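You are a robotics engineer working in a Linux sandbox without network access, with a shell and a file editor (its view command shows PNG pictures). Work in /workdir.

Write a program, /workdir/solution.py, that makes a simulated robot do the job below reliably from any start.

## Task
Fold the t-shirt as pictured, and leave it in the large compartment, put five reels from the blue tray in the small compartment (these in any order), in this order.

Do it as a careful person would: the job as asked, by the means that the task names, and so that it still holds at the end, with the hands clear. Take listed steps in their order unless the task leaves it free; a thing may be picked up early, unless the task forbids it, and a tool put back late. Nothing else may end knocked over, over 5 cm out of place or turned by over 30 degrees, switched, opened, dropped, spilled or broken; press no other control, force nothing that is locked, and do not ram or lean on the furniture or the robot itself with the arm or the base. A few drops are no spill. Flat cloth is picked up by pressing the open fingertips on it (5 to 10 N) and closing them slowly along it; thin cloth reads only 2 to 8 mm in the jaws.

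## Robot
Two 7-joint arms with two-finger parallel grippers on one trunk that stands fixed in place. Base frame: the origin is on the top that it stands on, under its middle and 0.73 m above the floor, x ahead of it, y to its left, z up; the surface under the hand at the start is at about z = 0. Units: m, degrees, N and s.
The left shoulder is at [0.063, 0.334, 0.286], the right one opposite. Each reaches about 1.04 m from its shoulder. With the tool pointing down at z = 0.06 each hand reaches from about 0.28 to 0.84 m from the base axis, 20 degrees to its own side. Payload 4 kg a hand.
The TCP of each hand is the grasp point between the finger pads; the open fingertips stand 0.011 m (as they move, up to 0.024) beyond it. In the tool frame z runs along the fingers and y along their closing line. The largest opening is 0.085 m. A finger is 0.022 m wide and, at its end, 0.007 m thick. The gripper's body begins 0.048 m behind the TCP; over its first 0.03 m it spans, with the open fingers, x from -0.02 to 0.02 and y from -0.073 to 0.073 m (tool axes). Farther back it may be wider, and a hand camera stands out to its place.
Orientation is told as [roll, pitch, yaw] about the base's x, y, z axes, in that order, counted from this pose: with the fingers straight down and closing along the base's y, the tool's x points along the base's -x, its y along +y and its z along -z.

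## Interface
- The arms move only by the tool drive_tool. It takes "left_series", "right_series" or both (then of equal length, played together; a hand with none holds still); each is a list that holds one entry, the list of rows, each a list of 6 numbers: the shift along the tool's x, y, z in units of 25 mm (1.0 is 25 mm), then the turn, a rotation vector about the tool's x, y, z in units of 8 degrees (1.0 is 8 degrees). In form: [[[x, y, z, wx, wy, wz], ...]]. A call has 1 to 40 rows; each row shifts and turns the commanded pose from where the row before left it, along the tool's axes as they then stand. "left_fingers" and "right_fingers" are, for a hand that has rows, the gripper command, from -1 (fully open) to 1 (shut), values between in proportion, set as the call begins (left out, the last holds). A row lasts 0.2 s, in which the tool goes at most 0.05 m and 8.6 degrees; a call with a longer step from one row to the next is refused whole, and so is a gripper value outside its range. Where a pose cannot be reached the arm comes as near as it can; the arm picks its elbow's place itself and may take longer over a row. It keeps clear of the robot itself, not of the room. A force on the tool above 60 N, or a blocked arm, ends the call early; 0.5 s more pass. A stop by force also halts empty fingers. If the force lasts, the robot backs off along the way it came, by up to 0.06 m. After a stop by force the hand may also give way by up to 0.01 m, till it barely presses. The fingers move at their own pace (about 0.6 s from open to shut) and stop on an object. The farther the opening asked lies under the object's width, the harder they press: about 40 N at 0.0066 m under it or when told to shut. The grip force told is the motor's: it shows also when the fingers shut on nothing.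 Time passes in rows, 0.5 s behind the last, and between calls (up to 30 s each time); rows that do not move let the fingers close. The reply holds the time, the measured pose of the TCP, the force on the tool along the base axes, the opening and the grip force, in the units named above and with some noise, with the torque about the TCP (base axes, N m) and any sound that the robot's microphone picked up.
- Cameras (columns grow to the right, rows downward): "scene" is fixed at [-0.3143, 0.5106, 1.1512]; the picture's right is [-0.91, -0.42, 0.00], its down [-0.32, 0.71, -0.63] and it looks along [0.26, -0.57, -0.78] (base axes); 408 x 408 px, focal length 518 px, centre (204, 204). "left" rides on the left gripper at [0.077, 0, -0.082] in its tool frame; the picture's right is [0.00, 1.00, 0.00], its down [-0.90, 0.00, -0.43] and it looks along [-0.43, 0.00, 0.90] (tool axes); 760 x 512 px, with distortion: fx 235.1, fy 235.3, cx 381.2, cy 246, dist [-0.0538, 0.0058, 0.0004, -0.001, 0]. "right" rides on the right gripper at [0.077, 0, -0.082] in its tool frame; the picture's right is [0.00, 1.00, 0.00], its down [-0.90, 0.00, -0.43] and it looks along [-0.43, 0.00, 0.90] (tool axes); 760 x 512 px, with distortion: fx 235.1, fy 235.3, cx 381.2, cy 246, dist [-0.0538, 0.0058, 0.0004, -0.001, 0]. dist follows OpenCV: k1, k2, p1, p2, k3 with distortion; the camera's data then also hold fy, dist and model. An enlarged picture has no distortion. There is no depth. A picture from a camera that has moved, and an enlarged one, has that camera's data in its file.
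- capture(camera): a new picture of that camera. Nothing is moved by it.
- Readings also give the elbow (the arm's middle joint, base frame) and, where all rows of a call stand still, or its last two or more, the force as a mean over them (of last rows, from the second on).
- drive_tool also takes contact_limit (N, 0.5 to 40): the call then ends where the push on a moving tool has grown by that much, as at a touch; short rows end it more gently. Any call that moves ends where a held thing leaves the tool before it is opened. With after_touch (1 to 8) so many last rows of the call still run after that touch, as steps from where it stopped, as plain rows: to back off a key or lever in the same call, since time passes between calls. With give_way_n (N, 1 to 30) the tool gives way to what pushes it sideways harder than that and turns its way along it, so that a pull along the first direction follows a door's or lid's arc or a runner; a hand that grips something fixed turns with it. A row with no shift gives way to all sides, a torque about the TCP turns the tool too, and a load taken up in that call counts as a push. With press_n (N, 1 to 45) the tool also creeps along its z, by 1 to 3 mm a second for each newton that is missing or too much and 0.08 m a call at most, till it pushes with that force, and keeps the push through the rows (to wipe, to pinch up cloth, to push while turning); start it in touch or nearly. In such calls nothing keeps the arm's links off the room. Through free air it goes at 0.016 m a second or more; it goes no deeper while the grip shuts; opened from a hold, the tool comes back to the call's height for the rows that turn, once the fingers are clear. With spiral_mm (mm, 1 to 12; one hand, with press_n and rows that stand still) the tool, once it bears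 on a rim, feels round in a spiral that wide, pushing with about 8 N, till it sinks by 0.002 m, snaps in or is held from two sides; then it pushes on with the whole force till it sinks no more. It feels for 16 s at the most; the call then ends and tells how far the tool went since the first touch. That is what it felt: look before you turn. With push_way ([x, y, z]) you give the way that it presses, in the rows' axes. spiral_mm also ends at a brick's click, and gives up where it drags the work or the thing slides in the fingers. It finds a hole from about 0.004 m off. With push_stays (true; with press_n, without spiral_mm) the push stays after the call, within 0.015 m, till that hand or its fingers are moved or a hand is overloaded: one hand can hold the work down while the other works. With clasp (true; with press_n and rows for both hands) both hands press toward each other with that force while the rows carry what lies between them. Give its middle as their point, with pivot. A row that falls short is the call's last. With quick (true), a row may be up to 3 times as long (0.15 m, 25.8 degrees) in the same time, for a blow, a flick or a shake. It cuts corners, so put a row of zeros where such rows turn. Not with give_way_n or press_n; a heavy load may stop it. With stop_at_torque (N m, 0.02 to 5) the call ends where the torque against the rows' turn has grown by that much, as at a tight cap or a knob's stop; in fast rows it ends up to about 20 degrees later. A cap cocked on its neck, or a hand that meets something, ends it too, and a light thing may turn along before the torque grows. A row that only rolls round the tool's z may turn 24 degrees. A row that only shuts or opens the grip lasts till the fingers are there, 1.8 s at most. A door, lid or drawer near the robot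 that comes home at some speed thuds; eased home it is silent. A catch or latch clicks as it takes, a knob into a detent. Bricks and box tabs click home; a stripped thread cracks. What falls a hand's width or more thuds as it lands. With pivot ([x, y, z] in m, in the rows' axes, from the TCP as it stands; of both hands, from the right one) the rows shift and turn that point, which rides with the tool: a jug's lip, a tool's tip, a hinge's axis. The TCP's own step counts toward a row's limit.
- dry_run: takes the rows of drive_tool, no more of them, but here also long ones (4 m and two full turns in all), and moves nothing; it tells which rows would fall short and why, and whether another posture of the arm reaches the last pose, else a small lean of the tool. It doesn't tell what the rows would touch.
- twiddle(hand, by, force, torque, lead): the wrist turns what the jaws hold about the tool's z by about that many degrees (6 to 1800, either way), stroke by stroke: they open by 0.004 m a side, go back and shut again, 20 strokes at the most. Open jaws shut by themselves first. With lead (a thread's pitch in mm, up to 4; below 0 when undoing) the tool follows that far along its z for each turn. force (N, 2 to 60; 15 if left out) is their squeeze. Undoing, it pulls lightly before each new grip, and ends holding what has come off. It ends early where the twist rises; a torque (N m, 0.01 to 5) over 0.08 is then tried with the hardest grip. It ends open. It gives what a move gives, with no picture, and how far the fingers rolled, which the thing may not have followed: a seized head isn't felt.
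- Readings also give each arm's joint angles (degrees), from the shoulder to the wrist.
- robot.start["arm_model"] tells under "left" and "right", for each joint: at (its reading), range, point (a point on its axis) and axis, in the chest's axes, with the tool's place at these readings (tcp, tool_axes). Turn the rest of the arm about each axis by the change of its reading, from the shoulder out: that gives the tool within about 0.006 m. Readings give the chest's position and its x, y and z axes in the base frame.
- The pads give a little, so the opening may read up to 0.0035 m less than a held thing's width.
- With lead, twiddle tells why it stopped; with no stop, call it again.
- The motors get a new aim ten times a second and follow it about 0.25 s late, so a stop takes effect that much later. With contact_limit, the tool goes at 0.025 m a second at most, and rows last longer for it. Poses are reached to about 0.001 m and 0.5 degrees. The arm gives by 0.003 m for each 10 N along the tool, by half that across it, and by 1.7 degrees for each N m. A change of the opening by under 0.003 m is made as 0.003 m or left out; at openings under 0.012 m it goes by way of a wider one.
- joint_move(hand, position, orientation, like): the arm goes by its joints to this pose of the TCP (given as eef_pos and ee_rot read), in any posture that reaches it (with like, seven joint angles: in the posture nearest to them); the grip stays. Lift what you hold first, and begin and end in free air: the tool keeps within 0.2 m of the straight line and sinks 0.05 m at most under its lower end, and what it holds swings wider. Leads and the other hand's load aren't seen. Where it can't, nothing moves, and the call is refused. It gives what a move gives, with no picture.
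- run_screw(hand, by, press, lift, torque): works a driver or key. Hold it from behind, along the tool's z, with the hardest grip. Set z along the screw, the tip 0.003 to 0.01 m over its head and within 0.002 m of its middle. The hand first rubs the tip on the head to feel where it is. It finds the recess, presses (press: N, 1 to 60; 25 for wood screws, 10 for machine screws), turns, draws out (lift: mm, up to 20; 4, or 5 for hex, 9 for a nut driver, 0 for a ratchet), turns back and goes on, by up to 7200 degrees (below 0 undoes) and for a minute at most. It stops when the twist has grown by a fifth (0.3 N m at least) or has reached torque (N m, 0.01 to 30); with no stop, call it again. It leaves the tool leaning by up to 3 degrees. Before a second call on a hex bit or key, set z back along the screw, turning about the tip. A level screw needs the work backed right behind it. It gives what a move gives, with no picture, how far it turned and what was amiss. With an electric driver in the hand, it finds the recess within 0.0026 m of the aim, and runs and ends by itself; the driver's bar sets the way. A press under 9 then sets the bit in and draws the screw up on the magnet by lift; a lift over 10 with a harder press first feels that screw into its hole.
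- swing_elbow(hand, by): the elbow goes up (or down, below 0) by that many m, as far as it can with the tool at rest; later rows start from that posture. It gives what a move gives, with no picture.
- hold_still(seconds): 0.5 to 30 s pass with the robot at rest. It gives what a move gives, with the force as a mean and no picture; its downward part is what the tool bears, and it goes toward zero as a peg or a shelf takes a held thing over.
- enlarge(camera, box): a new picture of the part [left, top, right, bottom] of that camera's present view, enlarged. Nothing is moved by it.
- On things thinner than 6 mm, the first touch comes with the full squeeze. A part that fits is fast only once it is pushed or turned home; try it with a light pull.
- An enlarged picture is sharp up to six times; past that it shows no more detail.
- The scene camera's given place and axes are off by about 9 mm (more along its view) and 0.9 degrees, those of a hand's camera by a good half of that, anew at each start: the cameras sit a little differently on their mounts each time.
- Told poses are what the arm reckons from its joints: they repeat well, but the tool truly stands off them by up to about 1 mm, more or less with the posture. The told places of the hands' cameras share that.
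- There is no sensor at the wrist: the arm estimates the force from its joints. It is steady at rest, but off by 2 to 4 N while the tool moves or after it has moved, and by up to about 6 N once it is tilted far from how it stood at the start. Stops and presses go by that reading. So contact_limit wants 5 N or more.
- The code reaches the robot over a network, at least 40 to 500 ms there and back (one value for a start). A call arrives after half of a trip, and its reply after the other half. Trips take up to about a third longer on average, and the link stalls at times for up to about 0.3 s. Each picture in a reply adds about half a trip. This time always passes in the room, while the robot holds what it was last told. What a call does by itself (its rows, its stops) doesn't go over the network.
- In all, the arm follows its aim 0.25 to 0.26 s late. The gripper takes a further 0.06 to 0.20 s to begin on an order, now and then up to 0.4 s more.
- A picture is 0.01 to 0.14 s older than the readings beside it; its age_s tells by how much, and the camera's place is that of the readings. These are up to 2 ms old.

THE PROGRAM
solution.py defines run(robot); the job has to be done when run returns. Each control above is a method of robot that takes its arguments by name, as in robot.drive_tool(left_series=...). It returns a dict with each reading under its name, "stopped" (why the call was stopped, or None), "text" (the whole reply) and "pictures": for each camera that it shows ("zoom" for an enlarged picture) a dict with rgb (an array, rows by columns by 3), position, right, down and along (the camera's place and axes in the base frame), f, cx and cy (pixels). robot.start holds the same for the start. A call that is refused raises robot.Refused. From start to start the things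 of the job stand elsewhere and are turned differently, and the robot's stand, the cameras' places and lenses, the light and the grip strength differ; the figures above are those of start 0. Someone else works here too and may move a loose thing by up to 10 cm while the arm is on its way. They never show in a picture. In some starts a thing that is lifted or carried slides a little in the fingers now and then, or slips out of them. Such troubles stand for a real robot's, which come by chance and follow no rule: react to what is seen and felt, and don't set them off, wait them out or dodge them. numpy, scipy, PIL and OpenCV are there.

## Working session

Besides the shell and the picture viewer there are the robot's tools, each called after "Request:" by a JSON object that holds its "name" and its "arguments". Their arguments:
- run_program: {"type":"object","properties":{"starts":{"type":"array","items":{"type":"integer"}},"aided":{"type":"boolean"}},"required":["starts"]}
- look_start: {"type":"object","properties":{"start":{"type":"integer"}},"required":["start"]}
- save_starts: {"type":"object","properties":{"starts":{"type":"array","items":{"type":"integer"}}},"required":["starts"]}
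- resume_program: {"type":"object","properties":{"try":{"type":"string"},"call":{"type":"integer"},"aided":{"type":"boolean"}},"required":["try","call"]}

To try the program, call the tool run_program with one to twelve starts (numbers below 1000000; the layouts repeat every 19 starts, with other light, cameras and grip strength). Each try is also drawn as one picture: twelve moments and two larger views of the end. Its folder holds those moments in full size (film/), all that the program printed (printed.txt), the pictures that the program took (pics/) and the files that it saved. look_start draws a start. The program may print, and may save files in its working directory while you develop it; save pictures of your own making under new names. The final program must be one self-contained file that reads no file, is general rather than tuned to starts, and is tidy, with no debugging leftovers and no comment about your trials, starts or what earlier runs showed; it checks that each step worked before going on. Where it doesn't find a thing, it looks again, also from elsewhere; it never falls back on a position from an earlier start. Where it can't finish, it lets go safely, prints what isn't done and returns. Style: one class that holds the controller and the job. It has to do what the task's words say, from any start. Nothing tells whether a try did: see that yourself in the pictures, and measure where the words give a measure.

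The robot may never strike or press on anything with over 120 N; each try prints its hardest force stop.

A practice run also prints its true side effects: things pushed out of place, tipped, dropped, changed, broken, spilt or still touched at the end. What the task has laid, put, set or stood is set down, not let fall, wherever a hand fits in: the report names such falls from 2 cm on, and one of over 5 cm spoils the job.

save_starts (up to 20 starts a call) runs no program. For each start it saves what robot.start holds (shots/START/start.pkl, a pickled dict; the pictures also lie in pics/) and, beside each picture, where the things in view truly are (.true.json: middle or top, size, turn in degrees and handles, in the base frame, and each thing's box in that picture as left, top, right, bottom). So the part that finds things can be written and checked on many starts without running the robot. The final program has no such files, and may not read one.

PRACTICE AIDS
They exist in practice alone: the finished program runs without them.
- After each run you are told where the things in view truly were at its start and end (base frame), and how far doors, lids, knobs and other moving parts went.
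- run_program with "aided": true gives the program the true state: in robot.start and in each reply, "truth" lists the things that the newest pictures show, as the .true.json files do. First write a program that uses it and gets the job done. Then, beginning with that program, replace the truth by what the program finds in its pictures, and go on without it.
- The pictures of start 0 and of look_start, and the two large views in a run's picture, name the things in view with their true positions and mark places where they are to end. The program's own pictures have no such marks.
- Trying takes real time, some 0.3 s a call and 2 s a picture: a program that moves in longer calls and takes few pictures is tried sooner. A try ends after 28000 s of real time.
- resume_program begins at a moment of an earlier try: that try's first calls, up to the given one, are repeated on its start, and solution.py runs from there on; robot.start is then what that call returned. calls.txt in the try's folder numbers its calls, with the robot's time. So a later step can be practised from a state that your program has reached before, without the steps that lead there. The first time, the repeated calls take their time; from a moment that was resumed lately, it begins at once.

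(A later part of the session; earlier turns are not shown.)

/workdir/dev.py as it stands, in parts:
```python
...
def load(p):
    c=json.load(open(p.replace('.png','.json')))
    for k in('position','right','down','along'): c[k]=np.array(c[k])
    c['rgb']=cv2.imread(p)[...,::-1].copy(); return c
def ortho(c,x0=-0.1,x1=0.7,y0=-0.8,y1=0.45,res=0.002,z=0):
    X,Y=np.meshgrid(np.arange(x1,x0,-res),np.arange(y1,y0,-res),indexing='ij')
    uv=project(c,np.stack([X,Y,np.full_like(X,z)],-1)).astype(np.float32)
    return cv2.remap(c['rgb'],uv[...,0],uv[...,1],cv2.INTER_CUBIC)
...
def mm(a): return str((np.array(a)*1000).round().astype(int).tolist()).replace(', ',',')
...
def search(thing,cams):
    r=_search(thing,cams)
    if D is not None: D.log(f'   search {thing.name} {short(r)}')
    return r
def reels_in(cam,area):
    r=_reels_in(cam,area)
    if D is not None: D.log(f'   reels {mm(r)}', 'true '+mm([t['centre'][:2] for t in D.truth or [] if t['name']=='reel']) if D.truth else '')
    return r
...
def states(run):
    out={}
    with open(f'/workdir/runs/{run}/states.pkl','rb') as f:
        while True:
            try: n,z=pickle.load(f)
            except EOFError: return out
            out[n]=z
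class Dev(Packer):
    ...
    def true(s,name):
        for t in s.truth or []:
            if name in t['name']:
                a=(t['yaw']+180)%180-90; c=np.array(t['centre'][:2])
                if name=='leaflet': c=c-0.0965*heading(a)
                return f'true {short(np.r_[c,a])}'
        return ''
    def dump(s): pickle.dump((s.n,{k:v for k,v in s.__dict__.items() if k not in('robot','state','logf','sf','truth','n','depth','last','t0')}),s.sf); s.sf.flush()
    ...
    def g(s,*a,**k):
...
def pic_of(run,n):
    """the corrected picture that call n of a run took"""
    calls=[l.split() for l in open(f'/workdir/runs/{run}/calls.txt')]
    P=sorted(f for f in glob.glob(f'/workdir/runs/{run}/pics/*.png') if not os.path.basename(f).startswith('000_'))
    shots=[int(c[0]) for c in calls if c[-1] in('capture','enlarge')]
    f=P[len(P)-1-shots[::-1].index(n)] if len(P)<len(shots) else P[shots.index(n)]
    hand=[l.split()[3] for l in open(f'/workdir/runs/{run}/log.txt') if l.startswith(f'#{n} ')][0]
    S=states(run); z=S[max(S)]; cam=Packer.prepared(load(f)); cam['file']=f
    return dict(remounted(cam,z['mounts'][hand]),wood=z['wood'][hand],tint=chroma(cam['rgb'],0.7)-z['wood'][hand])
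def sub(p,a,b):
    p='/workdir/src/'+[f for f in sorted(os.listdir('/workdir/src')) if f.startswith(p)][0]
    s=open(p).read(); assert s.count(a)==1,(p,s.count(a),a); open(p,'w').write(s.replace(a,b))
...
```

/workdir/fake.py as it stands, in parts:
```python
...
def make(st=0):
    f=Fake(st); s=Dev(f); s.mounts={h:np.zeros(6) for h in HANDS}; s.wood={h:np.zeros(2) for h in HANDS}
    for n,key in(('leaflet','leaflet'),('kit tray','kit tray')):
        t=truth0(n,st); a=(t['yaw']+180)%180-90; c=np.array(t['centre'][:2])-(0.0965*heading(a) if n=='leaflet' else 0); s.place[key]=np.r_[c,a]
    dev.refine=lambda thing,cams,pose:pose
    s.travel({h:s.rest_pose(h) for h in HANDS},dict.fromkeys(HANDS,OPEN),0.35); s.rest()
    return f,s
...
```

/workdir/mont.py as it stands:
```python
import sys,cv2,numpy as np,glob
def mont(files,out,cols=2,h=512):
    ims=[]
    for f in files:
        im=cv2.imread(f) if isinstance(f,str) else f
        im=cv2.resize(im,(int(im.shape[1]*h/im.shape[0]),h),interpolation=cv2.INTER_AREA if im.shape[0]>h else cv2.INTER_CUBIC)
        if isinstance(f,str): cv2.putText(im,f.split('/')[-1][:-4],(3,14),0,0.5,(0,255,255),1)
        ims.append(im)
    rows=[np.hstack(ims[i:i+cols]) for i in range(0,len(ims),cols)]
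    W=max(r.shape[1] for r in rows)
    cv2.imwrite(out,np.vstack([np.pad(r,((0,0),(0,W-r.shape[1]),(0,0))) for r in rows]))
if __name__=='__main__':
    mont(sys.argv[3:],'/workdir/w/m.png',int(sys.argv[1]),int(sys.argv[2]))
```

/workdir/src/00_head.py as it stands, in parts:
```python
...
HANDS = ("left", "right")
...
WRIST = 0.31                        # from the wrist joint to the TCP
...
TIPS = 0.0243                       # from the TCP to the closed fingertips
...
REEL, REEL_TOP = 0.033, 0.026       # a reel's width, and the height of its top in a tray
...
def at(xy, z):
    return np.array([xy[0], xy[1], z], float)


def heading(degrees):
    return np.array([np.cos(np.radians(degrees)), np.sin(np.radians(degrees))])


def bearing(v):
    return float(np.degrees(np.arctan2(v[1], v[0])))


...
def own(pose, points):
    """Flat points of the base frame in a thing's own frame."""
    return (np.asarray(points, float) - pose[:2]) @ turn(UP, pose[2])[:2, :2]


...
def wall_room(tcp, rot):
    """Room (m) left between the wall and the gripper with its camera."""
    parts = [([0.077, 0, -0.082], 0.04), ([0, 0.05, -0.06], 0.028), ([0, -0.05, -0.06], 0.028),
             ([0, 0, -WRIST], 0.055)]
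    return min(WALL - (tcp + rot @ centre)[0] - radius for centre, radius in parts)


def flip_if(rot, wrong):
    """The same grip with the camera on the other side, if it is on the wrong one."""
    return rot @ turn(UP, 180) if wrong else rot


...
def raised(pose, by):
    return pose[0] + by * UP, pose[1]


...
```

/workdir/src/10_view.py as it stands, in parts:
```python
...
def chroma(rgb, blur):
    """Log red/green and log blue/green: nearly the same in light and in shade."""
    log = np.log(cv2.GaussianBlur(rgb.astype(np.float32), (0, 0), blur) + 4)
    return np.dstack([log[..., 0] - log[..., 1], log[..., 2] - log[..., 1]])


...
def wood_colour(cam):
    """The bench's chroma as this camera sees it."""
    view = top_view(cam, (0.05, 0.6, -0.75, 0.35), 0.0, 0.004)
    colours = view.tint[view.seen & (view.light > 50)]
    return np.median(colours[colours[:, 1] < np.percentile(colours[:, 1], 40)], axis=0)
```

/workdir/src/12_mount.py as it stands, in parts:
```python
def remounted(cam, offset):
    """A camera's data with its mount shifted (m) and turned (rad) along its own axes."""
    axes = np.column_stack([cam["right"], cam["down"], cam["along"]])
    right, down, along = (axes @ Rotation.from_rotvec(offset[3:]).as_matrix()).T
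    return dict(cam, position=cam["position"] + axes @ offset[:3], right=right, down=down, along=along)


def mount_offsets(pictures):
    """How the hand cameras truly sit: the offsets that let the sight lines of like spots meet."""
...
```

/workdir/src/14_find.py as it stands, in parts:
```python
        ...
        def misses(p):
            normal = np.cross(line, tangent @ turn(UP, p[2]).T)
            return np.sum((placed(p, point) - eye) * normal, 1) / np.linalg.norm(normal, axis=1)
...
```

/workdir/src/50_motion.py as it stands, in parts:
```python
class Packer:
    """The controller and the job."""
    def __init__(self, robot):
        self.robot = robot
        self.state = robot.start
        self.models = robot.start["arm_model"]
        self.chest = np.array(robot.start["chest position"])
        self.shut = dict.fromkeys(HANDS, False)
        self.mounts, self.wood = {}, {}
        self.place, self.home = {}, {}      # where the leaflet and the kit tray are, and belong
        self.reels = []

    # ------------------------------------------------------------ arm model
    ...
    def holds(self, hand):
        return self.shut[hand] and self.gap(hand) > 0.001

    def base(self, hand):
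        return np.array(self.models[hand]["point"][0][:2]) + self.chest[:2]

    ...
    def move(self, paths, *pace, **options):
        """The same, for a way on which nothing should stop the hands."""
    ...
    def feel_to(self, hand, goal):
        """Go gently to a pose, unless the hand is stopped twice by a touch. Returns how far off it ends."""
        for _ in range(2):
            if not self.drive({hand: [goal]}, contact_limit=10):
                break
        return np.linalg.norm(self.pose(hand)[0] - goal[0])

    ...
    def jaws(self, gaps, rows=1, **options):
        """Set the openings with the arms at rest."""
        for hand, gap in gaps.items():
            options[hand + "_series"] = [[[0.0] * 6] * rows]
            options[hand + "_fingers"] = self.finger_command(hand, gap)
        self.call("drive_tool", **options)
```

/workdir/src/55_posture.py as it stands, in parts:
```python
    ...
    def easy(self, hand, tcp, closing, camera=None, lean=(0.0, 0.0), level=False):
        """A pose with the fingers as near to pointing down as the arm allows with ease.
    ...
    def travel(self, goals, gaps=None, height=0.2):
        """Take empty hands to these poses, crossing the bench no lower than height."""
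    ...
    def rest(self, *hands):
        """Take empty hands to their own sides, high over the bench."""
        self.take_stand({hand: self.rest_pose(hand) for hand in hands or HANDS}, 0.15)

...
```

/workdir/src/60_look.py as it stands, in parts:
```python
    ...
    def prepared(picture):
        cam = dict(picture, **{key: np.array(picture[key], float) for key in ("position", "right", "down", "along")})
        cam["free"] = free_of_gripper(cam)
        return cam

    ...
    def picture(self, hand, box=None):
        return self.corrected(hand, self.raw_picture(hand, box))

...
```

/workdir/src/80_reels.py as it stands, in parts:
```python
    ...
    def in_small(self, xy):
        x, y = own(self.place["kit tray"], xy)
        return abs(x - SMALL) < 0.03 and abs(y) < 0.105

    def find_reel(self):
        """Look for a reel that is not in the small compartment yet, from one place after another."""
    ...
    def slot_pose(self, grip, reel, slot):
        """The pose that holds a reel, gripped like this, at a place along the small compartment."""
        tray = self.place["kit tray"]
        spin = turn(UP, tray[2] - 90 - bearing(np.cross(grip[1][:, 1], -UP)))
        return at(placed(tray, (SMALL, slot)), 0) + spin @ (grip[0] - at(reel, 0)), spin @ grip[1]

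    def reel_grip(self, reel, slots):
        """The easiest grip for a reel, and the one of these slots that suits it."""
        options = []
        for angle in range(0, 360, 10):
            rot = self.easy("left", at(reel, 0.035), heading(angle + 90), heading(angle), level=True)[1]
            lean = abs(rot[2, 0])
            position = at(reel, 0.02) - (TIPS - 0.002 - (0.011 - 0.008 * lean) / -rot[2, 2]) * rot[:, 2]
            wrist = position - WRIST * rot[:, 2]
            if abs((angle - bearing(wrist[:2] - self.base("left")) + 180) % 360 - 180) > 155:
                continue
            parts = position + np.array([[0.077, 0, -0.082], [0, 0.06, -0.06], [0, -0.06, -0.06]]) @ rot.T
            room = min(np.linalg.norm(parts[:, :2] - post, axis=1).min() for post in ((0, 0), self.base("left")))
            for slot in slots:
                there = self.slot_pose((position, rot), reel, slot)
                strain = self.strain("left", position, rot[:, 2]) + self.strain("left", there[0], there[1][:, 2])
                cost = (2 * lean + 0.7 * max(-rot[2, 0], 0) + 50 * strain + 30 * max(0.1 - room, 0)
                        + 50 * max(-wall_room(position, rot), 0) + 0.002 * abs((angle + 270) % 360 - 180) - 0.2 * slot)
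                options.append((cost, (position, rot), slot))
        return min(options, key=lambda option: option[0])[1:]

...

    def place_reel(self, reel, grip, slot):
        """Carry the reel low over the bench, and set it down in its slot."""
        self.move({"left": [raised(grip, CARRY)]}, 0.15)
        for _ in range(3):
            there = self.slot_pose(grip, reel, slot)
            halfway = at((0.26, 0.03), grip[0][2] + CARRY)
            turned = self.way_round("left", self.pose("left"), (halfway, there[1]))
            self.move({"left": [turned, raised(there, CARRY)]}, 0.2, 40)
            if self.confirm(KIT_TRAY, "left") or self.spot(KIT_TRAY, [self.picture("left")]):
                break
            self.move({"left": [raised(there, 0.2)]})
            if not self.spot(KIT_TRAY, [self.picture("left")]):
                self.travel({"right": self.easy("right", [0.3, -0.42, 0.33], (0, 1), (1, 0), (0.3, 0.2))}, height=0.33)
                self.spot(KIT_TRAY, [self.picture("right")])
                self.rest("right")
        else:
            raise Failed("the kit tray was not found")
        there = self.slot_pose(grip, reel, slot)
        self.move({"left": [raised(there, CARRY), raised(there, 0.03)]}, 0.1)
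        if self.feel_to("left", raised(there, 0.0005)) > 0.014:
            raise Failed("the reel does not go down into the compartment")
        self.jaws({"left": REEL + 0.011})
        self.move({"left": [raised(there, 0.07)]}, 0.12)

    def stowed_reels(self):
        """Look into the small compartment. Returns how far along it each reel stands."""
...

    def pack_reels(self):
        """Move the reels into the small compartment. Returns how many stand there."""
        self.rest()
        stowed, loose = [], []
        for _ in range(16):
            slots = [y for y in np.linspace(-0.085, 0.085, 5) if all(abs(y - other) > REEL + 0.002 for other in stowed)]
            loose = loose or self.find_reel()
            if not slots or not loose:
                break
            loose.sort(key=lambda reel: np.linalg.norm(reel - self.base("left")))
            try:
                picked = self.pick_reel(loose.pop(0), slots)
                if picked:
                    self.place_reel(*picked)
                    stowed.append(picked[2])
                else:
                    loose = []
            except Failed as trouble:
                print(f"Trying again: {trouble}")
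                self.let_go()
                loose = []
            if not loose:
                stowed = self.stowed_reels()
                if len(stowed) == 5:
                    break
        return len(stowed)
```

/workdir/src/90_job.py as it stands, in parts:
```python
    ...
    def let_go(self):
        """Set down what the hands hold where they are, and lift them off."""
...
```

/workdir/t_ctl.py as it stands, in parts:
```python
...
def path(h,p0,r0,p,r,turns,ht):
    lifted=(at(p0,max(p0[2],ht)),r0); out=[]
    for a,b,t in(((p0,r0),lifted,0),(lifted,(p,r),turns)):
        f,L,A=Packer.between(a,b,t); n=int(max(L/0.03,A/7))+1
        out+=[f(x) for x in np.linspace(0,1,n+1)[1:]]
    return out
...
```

View /workdir/w/m.png

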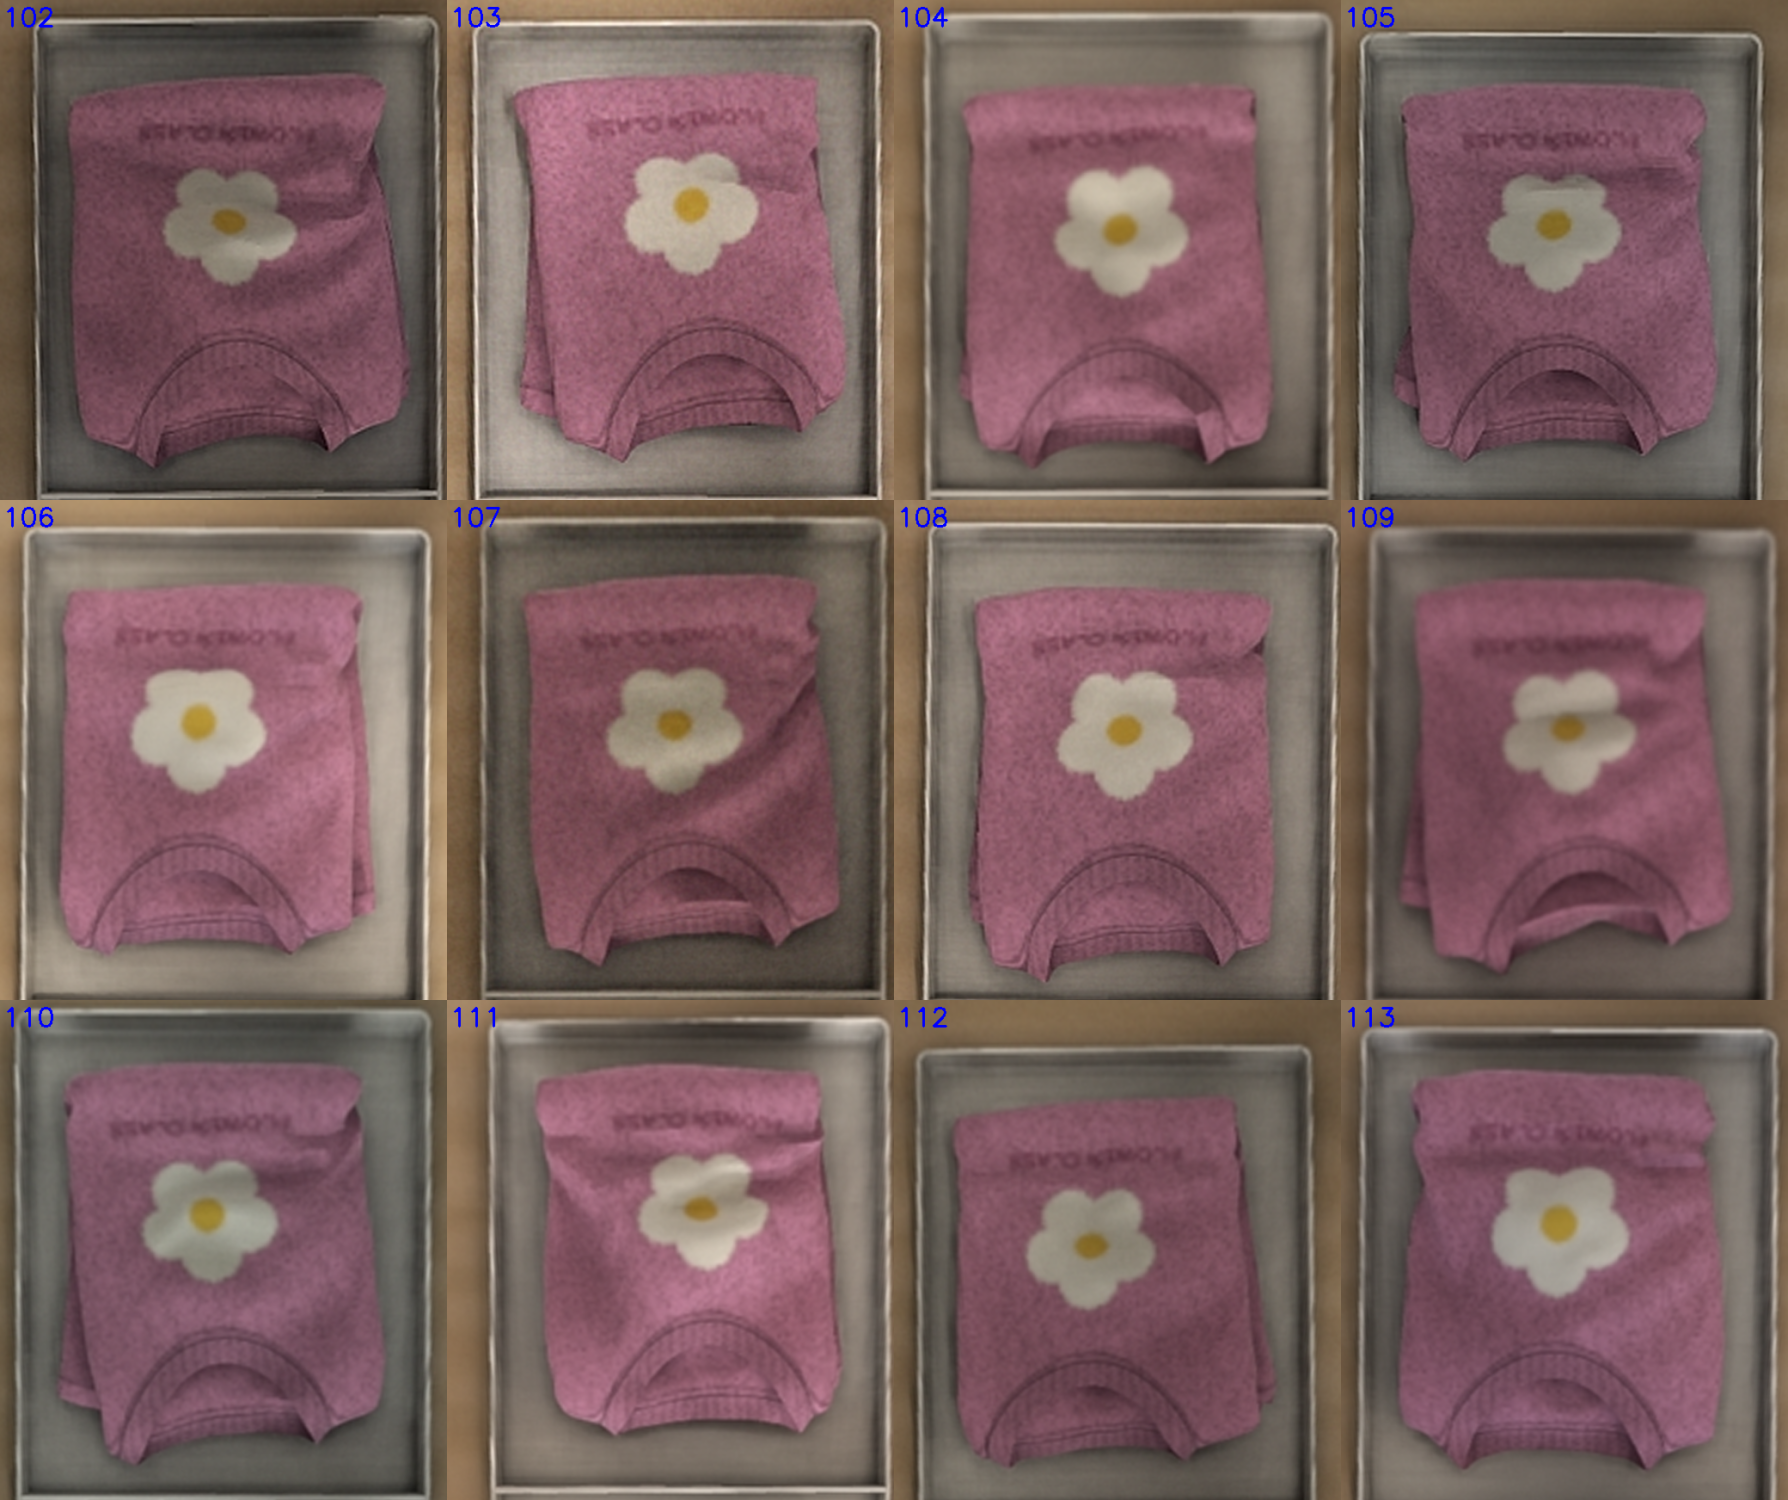

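```bash
cd /workdir; grep -h STOP runs/*/log.txt | sed 's/.*STOP //' | cut -c1-60 | sed 's/[0-9.]\+/N/g' | sort | uniq -c | sort -rn | head; grep -l -E 'STOP.*(left the|slip|lost|leav)' runs/*/log.txt | tr '\n' ' '; echo; echo reels runs: $(grep -l place_reel runs/*/log.txt | wc -l); grep -H -E '(place_reel|pick_reel) FAILED' runs/*/log.txt | head; for s in 103 109 113; do echo $s $(ls runs/033_start$s/pics | grep png | sed -n '/zoom/h;/zoom/!H;${x;p}' | tr '\n' ' '); done; cat fake.py | head -60
```

```text
     15 stopped in row N (left hand): the force on the tool changed 
      2 stopped in row N (right hand): the held thing left the tool;
      2 stopped in row N (left hand): the force on the tool passed i
      2 stopped in row N (left hand): the arm was blocked (arm near 
      1 stopped in row N (right hand): the force on the tool changed
      1 stopped in row N (right hand): the arm was blocked (hand on 
      1 stopped in row N (left hand): the held thing left the tool; 
runs/023_start26/log.txt runs/025_start42/log.txt 
reels runs: 17
103 215_zoom.png 218_left.png 220_left.png 228_left.png 230_left.png 232_left.png 239_left.png 245_left.png 251_left.png 258_left.png 264_left.png 270_left.png 277_left.png 283_left.png 289_left.png 296_left.png 300_right.png 308_right.png 312_right.png 319_right.png 323_left.png 331_left.png
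109 222_zoom.png 225_left.png 227_left.png 234_left.png 240_left.png 247_left.png 253_left.png 259_left.png 266_left.png 272_left.png 278_left.png 285_left.png 291_left.png 294_right.png 303_right.png 306_right.png 314_right.png 318_left.png 325_left.png
113 211_zoom.png 214_left.png 217_left.png 223_left.png 229_left.png 236_left.png 242_left.png 248_left.png 255_left.png 261_left.png 268_left.png 275_left.png 277_left.png 279_left.png 286_left.png 293_left.png 296_right.png 305_right.png 308_right.png 315_right.png 320_left.png 327_left.png
"""kinematic stand-in for the robot: finds Python errors and poses out of reach"""
import os; os.chdir('/workdir/w')
import sys; sys.path.insert(0,'/workdir')
import dev
from dev import *
class Fake:
    class Refused(Exception): pass
    def __init__(s,st=0):
        z=pickle.load(open(f'/workdir/shots/{st}/start.pkl','rb')); s.start=z; s.z={k:v for k,v in z.items() if k not in('pictures','arm_model')}; s.P=Packer(s); s.z['text']=''; s.z['stopped']=None
        s.pose={h:s.P.pose(h) for h in HANDS}; s.held=0.003; s.blank=dict(z['pictures']['left']); s.notes=[]; s.over={}
    def ik(s,h,pos,rot):
        q=np.array(s.z[h+'_joint angles'],float)
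        for _ in range(8):
            tcp,axes,points,hinges=s.P.forward(h,q); e=np.r_[pos-tcp,0.3*rotvec(rot@axes.T)]
            if np.linalg.norm(e)<0.0005: break
            J=np.vstack([np.cross(hinges,tcp-points).T,0.3*hinges.T]); I=J.T@np.linalg.inv(J@J.T+1e-4*np.eye(6))
            q=q+np.clip(np.degrees(I@e),-25,25)
        s.z[h+'_joint angles']=q.tolist()
        for j,lim in enumerate([160,115,75,143.5,160,116.5,163]):
            if abs(q[j])>lim and abs(q[j])>abs(s.over.get((h,j),0)): s.over[h,j]=q[j]
        if q[1]<-12: s.over[h,1]=min(q[1],s.over.get((h,1),0))
        return np.linalg.norm(e)
    def put(s,h,p,r):
        s.pose[h]=(p,r); s.z[h+'_eef_pos']=p.tolist(); s.z[h+'_ee_rot']=Rotation.from_matrix(r@DOWN).as_euler('xyz',degrees=True).tolist()
    def drive_tool(s,**k):
        worst={}; n=0; near=9; s.over={}
        series={h:k[h+'_series'][0] for h in HANDS if h+'_series' in k}
        n=len(list(series.values())[0]); assert 1<=n<=40 and all(len(v)==n for v in series.values())
        for i in range(n):
            for h,rows in series.items():
                row=np.array(rows[i]); p,r=s.pose[h]; lim=3 if k.get('quick') else 1
                if np.linalg.norm(row[:3])*0.025>0.05*lim+1e-6 or np.linalg.norm(row[3:])*8>8.6*lim: raise s.Refused('long row')
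                p=p+r@row[:3]*0.025; r=r@Rotation.from_rotvec(row[3:]*8,degrees=True).as_matrix(); s.put(h,p,r)
                worst[h]=max(worst.get(h,0),s.ik(h,p,r))
            pts={h:np.array([s.pose[h][0]+s.pose[h][1]@c for c in([0,0,-0.06],[0.077,0,-0.082],[0,0,-0.15],[0,0,-0.23],[0,0,-0.31])]) for h in HANDS}
            near=min(near,np.linalg.norm(pts['left'][:,None]-pts['right'],axis=2).min())
        for h in series:
            if h+'_fingers' in k:
                g=(1-k[h+'_fingers'])/2*OPEN; s.z[h+'_finger_gap']=max(g,s.held)
        s.z['time']+=0.2*n+0.7
        s.z['text']='\n'.join([f'SHORT {h} {w:.3f}' for h,w in worst.items() if w>0.005]+([f'NEAR {near:.3f}'] if near<0.1 else [])+[f'SHORT {h} q{j+1}={v:.0f}' for (h,j),v in s.over.items()])
        return dict(s.z)
    def joint_move(s,hand,position,orientation,like):
        s.z[hand+'_joint angles']=like; r=rpy(*orientation)
        for _ in range(3): s.ik(hand,np.array(position),r)
        s.put(hand,np.array(position),r); s.z["time"]+=3; s.over={}; s.z["text"]=""; return dict(s.z)
    def swing_elbow(s,hand,by):
        q=np.array(s.z[hand+'_joint angles'])
        for _ in range(200):
            if abs(q[2])<28: break
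            tcp,axes,points,hinges=s.P.forward(hand,q); J=np.vstack([np.cross(hinges,tcp-points).T,0.3*hinges.T]); n=np.linalg.svd(J)[2][-1]
            s.z[hand+'_joint angles']=(q-n*np.sign(n[2]*q[2])*2).tolist(); s.ik(hand,*s.pose[hand]); q=np.array(s.z[hand+'_joint angles'])
        return dict(s.z)
    def hold_still(s,seconds): return dict(s.z)
    def capture(s,camera): return dict(pictures={camera:s.blank},text='')
    def enlarge(s,camera,box): return dict(pictures={'zoom':s.blank},text='')
def make(st=0):
    f=Fake(st); s=Dev(f); s.mounts={h:np.zeros(6) for h in HANDS}; s.wood={h:np.zeros(2) for h in HANDS}
    for n,key in(('leaflet','leaflet'),('kit tray','kit tray')):
        t=truth0(n,st); a=(t['yaw']+180)%180-90; c=np.array(t['centre'][:2])-(0.0965*heading(a) if n=='leaflet' else 0); s.place[key]=np.r_[c,a]
```

```bash
cd /workdir; python - <<'E'
from dev import sub
s=open('src/80_reels.py').read()
a=s.index('    def reel_grip('); b=s.index('    def place_reel(')
s=s[:a]+'''    def reel_grip(self, reel, reels, slots):
        """The best way to take one of these reels: the hand's pose and opening, and the slot that suits it.

        Its risk grows where a finger would come down on a neighbour, or where the like has failed before.
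        """
        others = np.array([other for other in reels if np.linalg.norm(other - reel) > REEL / 2]).reshape(-1, 2)
        failed = [miss.angle for miss in self.misses if np.linalg.norm(miss.reel - reel) < REEL / 2]
        options = []
        for angle in range(0, 360, 10):
            rot = self.easy("left", at(reel, 0.035), heading(angle + 90), heading(angle), level=True)[1]
            lean = abs(rot[2, 0])
            position = at(reel, 0.02) - (TIPS - 0.002 - (0.011 - 0.008 * lean) / -rot[2, 2]) * rot[:, 2]
            wrist = position - WRIST * rot[:, 2]
            if abs((angle - bearing(wrist[:2] - self.base("left")) + 180) % 360 - 180) > 155:
                continue
            parts = position + np.array([[0.077, 0, -0.082], [0, 0.06, -0.06], [0, -0.06, -0.06]]) @ rot.T
            room = min(np.linalg.norm(parts[:, :2] - post, axis=1).min() for post in ((0, 0), self.base("left")))
            neighbours = own(np.r_[reel, angle], others)
            gap = 0.056 if finger_room(0.056, neighbours) > 0.005 else 0.043
            risk = (200 * max(0.003 - finger_room(gap, neighbours), 0) + 0.3 * len(failed)
                    + sum(abs((angle - other + 90) % 180 - 90) < 25 for other in failed))
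            for slot in slots:
                there = self.slot_pose((position, rot), reel, slot)
                strain = self.strain("left", position, rot[:, 2]) + self.strain("left", there[0], there[1][:, 2])
                cost = (2 * lean + 0.7 * max(-rot[2, 0], 0) + 50 * strain + 30 * max(0.1 - room, 0)
                        + 50 * max(-wall_room(position, rot), 0) + 0.002 * abs((angle + 270) % 360 - 180) - 0.2 * slot)
                options.append(SimpleNamespace(reel=reel, pose=(position, rot), angle=angle, gap=gap, slot=slot,
                                               risk=risk + 0.2 * (gap < 0.05), cost=cost))
        return min(options, key=lambda option: option.cost + option.risk)

    def pick_reel(self, grip, slots):
        """Take up a reel, after a look from nearby. Returns the grip as it came out, or None."""
        for _ in range(3):
            self.travel({"left": raised(grip.pose, 0.085)}, {"left": grip.gap}, 0.13)
            x, y = grip.reel
            seen = [reel for reel in reels_in(self.picture("left"), (x - 0.14, x + 0.14, y - 0.14, y + 0.14))
                    if not self.in_small(reel)]
            if not seen:
                break
            shift = min((reel - grip.reel for reel in seen), key=np.linalg.norm)
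            if np.linalg.norm(shift) > 0.012:
                grip = self.reel_grip(grip.reel + shift, seen, slots)
                continue
            pose = (grip.pose[0] + at(shift, 0), grip.pose[1])
            self.move({"left": [raised(pose, 0.03)]}, 0.15)
            if self.feel_to("left", pose) < 0.004:
                self.jaws({"left": 0})
            if self.holds("left") and abs(self.gap("left") - REEL) < 0.005:
                grip.reel, grip.pose = grip.reel + shift, (self.pose("left")[0], pose[1])
                return grip
            self.jaws({"left": grip.gap})
            self.move({"left": [raised(pose, 0.085)]})
            break
        self.misses.append(grip)
        return None

'''+s[b:]
a=s.index('    def pack_reels(')
s=s[:a]+'''    def pack_reels(self):
        """Move the reels into the small compartment. Returns how many stand there."""
        self.rest()
        stowed, loose = [], []
        for _ in range(20):
            slots = [y for y in np.linspace(-0.085, 0.085, 5) if all(abs(y - other) > REEL + 0.002 for other in stowed)]
            loose = loose or self.find_reel()
            if not slots or not loose:
                break
            grips = [self.reel_grip(reel, loose, slots) for reel in loose]
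            first = np.argmin([grip.risk + np.linalg.norm(grip.reel - self.base("left")) for grip in grips])
            planned = loose.pop(first)
            try:
                grip = self.pick_reel(grips[first], slots)
                if grip:
                    self.place_reel(grip.reel, grip.pose, grip.slot)
                    stowed.append(grip.slot)
                if not grip or np.linalg.norm(grip.reel - planned) > 0.012:
                    loose = []
            except Failed as trouble:
                print(f"Trying again: {trouble}")
                self.misses.append(grips[first])
                self.let_go()
                loose = []
            if not loose:
                stowed = self.stowed_reels()
                if len(stowed) == 5:
                    break
        return len(stowed)

'''
open('src/80_reels.py','w').write(s)
sub('50','''        self.reels = []
''','''        self.reels, self.misses = [], []    # where the reels were first seen, and the grips that failed on them
''')
sub('00','''def flip_if(''','''def finger_room(gap, reels):
    """Room (m) between the open fingers and these reels, given in a frame whose y is the closing line."""
    outside = np.abs(np.abs(reels) - (0.0, gap / 2 + 0.005)) - (0.014, 0.005)
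    return np.linalg.norm(np.maximum(outside, 0), axis=1).min(initial=1.0) - REEL / 2


def flip_if(''')
E
cat > t_crowd.py <<'E'
from fake import *
f,s=make(0) if isinstance(make(0),tuple) else (None,make(0))
s.place['kit tray']=np.array([0.37,-0.155,0.0])
rng=np.random.default_rng(0)
def play(reels,show=False):
    loose=[np.array(r) for r in reels]; slots=list(np.linspace(-0.085,0.085,5)); out=[]
    while loose:
        grips=[s.reel_grip(r,loose,slots) for r in loose]
        k=np.argmin([g.risk+np.linalg.norm(g.reel-s.base('left')) for g in grips]); g=grips[k]; loose.pop(k); slots.remove(g.slot)
        room=finger_room(g.gap,own(np.r_[g.reel,g.angle],np.array(loose).reshape(-1,2)))
        there=s.slot_pose(g.pose,g.reel,g.slot)
        out.append((g.reel,g.angle,g.gap,room,np.degrees(np.arcsin(g.pose[1][2,0])),s.strain('left',g.pose[0],g.pose[1][:,2]),s.strain('left',there[0],there[1][:,2]),g.cost))
    if show or min(o[3] for o in out)<0.002 or max(o[5]+o[6] for o in out)>0.01:
        print(' | '.join(f'{mm(o[0])} a{o[1]} g{o[2]*1000:.0f} r{min(o[3]*1000,99):.0f} l{o[4]:.0f} s{o[5]*1000:.0f},{o[6]*1000:.0f}' for o in out))
    return out
t=time.time()
play([(0.049,0.152),(0.118,0.136),(0.097,0.171),(0.186,0.127)],1)
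play([(0.259,0.098),(0.133,0.156),(0.196,0.127),(0.178,0.163),(0.255,0.173)],1)
print(time.time()-t)
for st in range(19):
    T=json.load(open(f'/workdir/shots/{st}/pics/000_scene.true.json'))['things']
    R=[np.array(t['centre'][:2]) for t in T if t['name']=='reel']
    if len(R)<5: continue
    for rep in range(2):
        i=rng.integers(5); others=[r for k,r in enumerate(R) if k!=i]; hull=cv2.convexHull(np.array(R,np.float32))
        while True:
            p=R[i]+rng.uniform(-0.1,0.1,2); d=min(np.linalg.norm(p-o) for o in others)
            if 0.036<d<0.046 and cv2.pointPolygonTest(hull,tuple(p.tolist()),True)>-0.012: break
        play(others+[p])
E
tail -3 fake.py; python t_crowd.py
```

```text
        if 'SHORT' in l or 'NEAR' in l or 'FAILED' in l or 'Error' in l or 'File "built"' in l:
            out.append(([m for m in L[:i] if m.startswith('>')] or [''])[-1][:40]+' | '+L[i-1][:70]+' | '+l[:150])
    print(tag,f"{s.state['time']:.0f}s",*out[:12],sep='\n  ' if out else ' ')
[49,152] a160 g56 r8 l29 s0,0 | [97,171] a290 g56 r17 l-17 s0,0 | [118,136] a270 g56 r14 l-10 s0,0 | [186,127] a270 g56 r99 l-3 s0,0
[133,156] a160 g56 r10 l16 s0,0 | [178,163] a270 g56 r8 l-10 s0,0 | [196,127] a270 g56 r13 l-2 s0,0 | [255,173] a270 g56 r49 l-2 s0,0 | [259,98] a270 g56 r99 l-0 s0,0
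0.9190566539764404
```

```bash
cd /workdir; cat > t_crowd2.py <<'E'
exec(open('t_crowd.py').read().split("t=time.time()")[0])
def reels_of(st):
    R=[]
    for c in('scene','left','right'):
        for t in json.load(open(f'/workdir/shots/{st}/pics/000_{c}.true.json'))['things']:
            if t['name']=='reel' and all(np.linalg.norm(np.array(t['centre'][:2])-r)>0.01 for r in R): R.append(np.array(t['centre'][:2]))
    return R
from collections import Counter
C=Counter(); C2=Counter(); n=0; bad=0
for st in range(19):
    R=reels_of(st)
    if len(R)<5: print(st,len(R)); continue
    for o in play(R): C[o[1],int(o[4]/10)*10]+=1
    for rep in range(2):
        i=rng.integers(5); others=[r for k,r in enumerate(R) if k!=i]; hull=cv2.convexHull(np.array(R,np.float32))
        while True:
            p=R[i]+rng.uniform(-0.1,0.1,2); d=min(np.linalg.norm(p-o) for o in others)
            if 0.034<d<0.046 and cv2.pointPolygonTest(hull,tuple(p.tolist()),True)>-0.012: break
        for o in play(others+[p]): C2[o[1],int(o[4]/10)*10,o[2]]+=1
print(sorted(C.items())); print(sorted(C2.items()))
E
python t_crowd2.py; cat exp20.py; cat exp24.py
```

```text
4 4
[((130, 10), 1), ((160, 10), 1), ((160, 20), 2), ((170, 0), 1), ((170, 20), 1), ((180, 20), 1), ((270, -10), 6), ((270, 0), 40), ((280, -20), 4), ((280, -10), 7), ((280, 0), 7), ((290, -20), 2), ((290, -10), 8), ((290, 0), 2), ((300, -10), 4), ((310, -10), 2), ((310, 0), 1)]
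[((130, 10, 0.056), 2), ((150, 10, 0.056), 1), ((160, 0, 0.056), 1), ((160, 10, 0.056), 3), ((160, 20, 0.056), 5), ((170, 0, 0.056), 3), ((170, 10, 0.056), 2), ((170, 20, 0.056), 3), ((180, 0, 0.056), 1), ((180, 20, 0.056), 1), ((190, 20, 0.056), 2), ((210, 10, 0.056), 1), ((220, 0, 0.056), 2), ((220, 20, 0.056), 1), ((230, 0, 0.056), 1), ((240, -10, 0.056), 2), ((250, -10, 0.056), 1), ((250, 0, 0.056), 1), ((260, 0, 0.056), 1), ((270, -20, 0.056), 1), ((270, -10, 0.056), 9), ((270, 0, 0.056), 64), ((280, -20, 0.056), 7), ((280, -10, 0.056), 12), ((280, 0, 0.056), 11), ((290, -20, 0.056), 2), ((290, -10, 0.056), 12), ((290, 0, 0.056), 8), ((300, -20, 0.056), 1), ((300, -10, 0.056), 7), ((300, 0, 0.056), 2), ((310, -10, 0.056), 4), ((310, 0, 0.056), 2), ((320, -20, 0.056), 1), ((320, -10, 0.056), 1), ((320, 0, 0.056), 1), ((330, 0, 0.056), 1)]
import sys; sys.path.insert(0,'/workdir')
import dev
from dev import *
dev.PATIENCE=800
def run(robot):
    s=Dev(robot)
    s.go(s.work)
import sys; sys.path.insert(0,'/workdir')
import dev
from dev import *
dev.PATIENCE=520
def run(robot):
    s=Dev(robot)
    def job():
        s.survey(); s.park_leaflet(); print(s.pack_shirt())
        if stno()==82: s.stow_reels(); s.return_tray(); s.return_leaflet()
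    s.go(job)
```

```bash
cd /workdir; python - <<'E'
from dev import sub
sub('80','''            neighbours = own(np.r_[reel, angle], others)
            gap = 0.056 if finger_room(0.056, neighbours) > 0.005 else 0.043
            risk = (200 * max(0.003 - finger_room(gap, neighbours), 0) + 0.3 * len(failed)
''','''            risk = (200 * max(0.003 - finger_room(own(np.r_[reel, angle], others)), 0) + 0.3 * len(failed)
''')
sub('80','''angle=angle, gap=gap, slot=slot,
                                               risk=risk + 0.2 * (gap < 0.05), cost=cost))''','''angle=angle, slot=slot,
                                               risk=risk, cost=cost))''')
sub('80','{"left": grip.gap}, 0.13)','{"left": REEL_GAP}, 0.13)')
sub('80','self.jaws({"left": grip.gap})','self.jaws({"left": REEL_GAP})')
sub('80',"the hand's pose and opening, and the slot","the hand's pose, and the slot")
sub('00','def finger_room(gap, reels):','def finger_room(reels):')
sub('00','(0.0, gap / 2 + 0.005)','(0.0, REEL_GAP / 2 + 0.005)')
sub('00','''CARRY = 0.038 ''','''REEL_GAP = 0.056                    # the opening with which a reel is approached
CARRY = 0.038 ''')
E
cat > t_off.py <<'E'
import sys,re
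from dev import *
from multiprocessing import Pool
def calib(R):
    f=R+'/calib.pkl'
    if os.path.exists(f): return pickle.load(open(f,'rb'))
    if os.path.exists(R+'/states.pkl'):
        S=states(R.split('/')[-1]); z=S[max(S)]; return z['mounts'],z['wood']
    P=[p for p in sorted(glob.glob(R+'/pics/*.png')) if not os.path.basename(p).startswith('000_')][:12]
    pics=[(re.search(r'_(left|right)',p)[1],Packer.prepared(load(p))) for p in P]
    m=mount_offsets(pics); w={h:np.median([wood_colour(c) for k,c in pics if k==h],axis=0) for h in HANDS}
    pickle.dump((m,w),open(f,'wb')); return m,w
def pic(p,m,w):
    h='right' if 'right' in p.split('/')[-1] else 'left'; cam=Packer.prepared(load(p))
    return dict(remounted(cam,m[h]),wood=w[h],tint=chroma(cam['rgb'],0.7)-w[h])
def one(R):
    m,w=calib(R); P=sorted(glob.glob(R+'/pics/*.png')); Z=[p for p in P if 'zoom' in p]
    tray,again,bench,strip=Z[-1],Z[-2],Z[-3],Z[-4]
    mid=P[P.index(strip)+1]
    return R,{k:pic(p,m,w) for k,p in dict(strip=strip,mid=mid,bench=bench,tray=tray).items()}
if __name__=='__main__':
    Rs=sorted(sum((glob.glob('/workdir/runs/'+p) for p in sys.argv[1].split(',')),[]))
    with Pool(2) as p: out=dict(p.map(one,Rs))
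    pickle.dump(out,open('/workdir/w/off.pkl','wb'))
E
time python t_off.py '032_*,033_*'; python - <<'E'
from dev import *
from mont import mont
out=pickle.load(open('/workdir/w/off.pkl','rb')); ims=[]
for R,d in out.items():
    if '033' not in R: continue
    row=[ortho(d[k],0.14,0.63,-0.27,-0.03,0.001,z) for k,z in(('strip',0.008),('mid',0.008),('bench',0.014),('tray',0.02))]
    im=np.hstack(row)[...,::-1].copy(); cv2.putText(im,R[-3:],(3,480),0,1,(255,0,0),2); ims.append(im)
mont(ims,'/workdir/w/m.png',3,340)
E
```

```text
real	0m44.949s
user	1m21.045s
sys	0m6.031s
```

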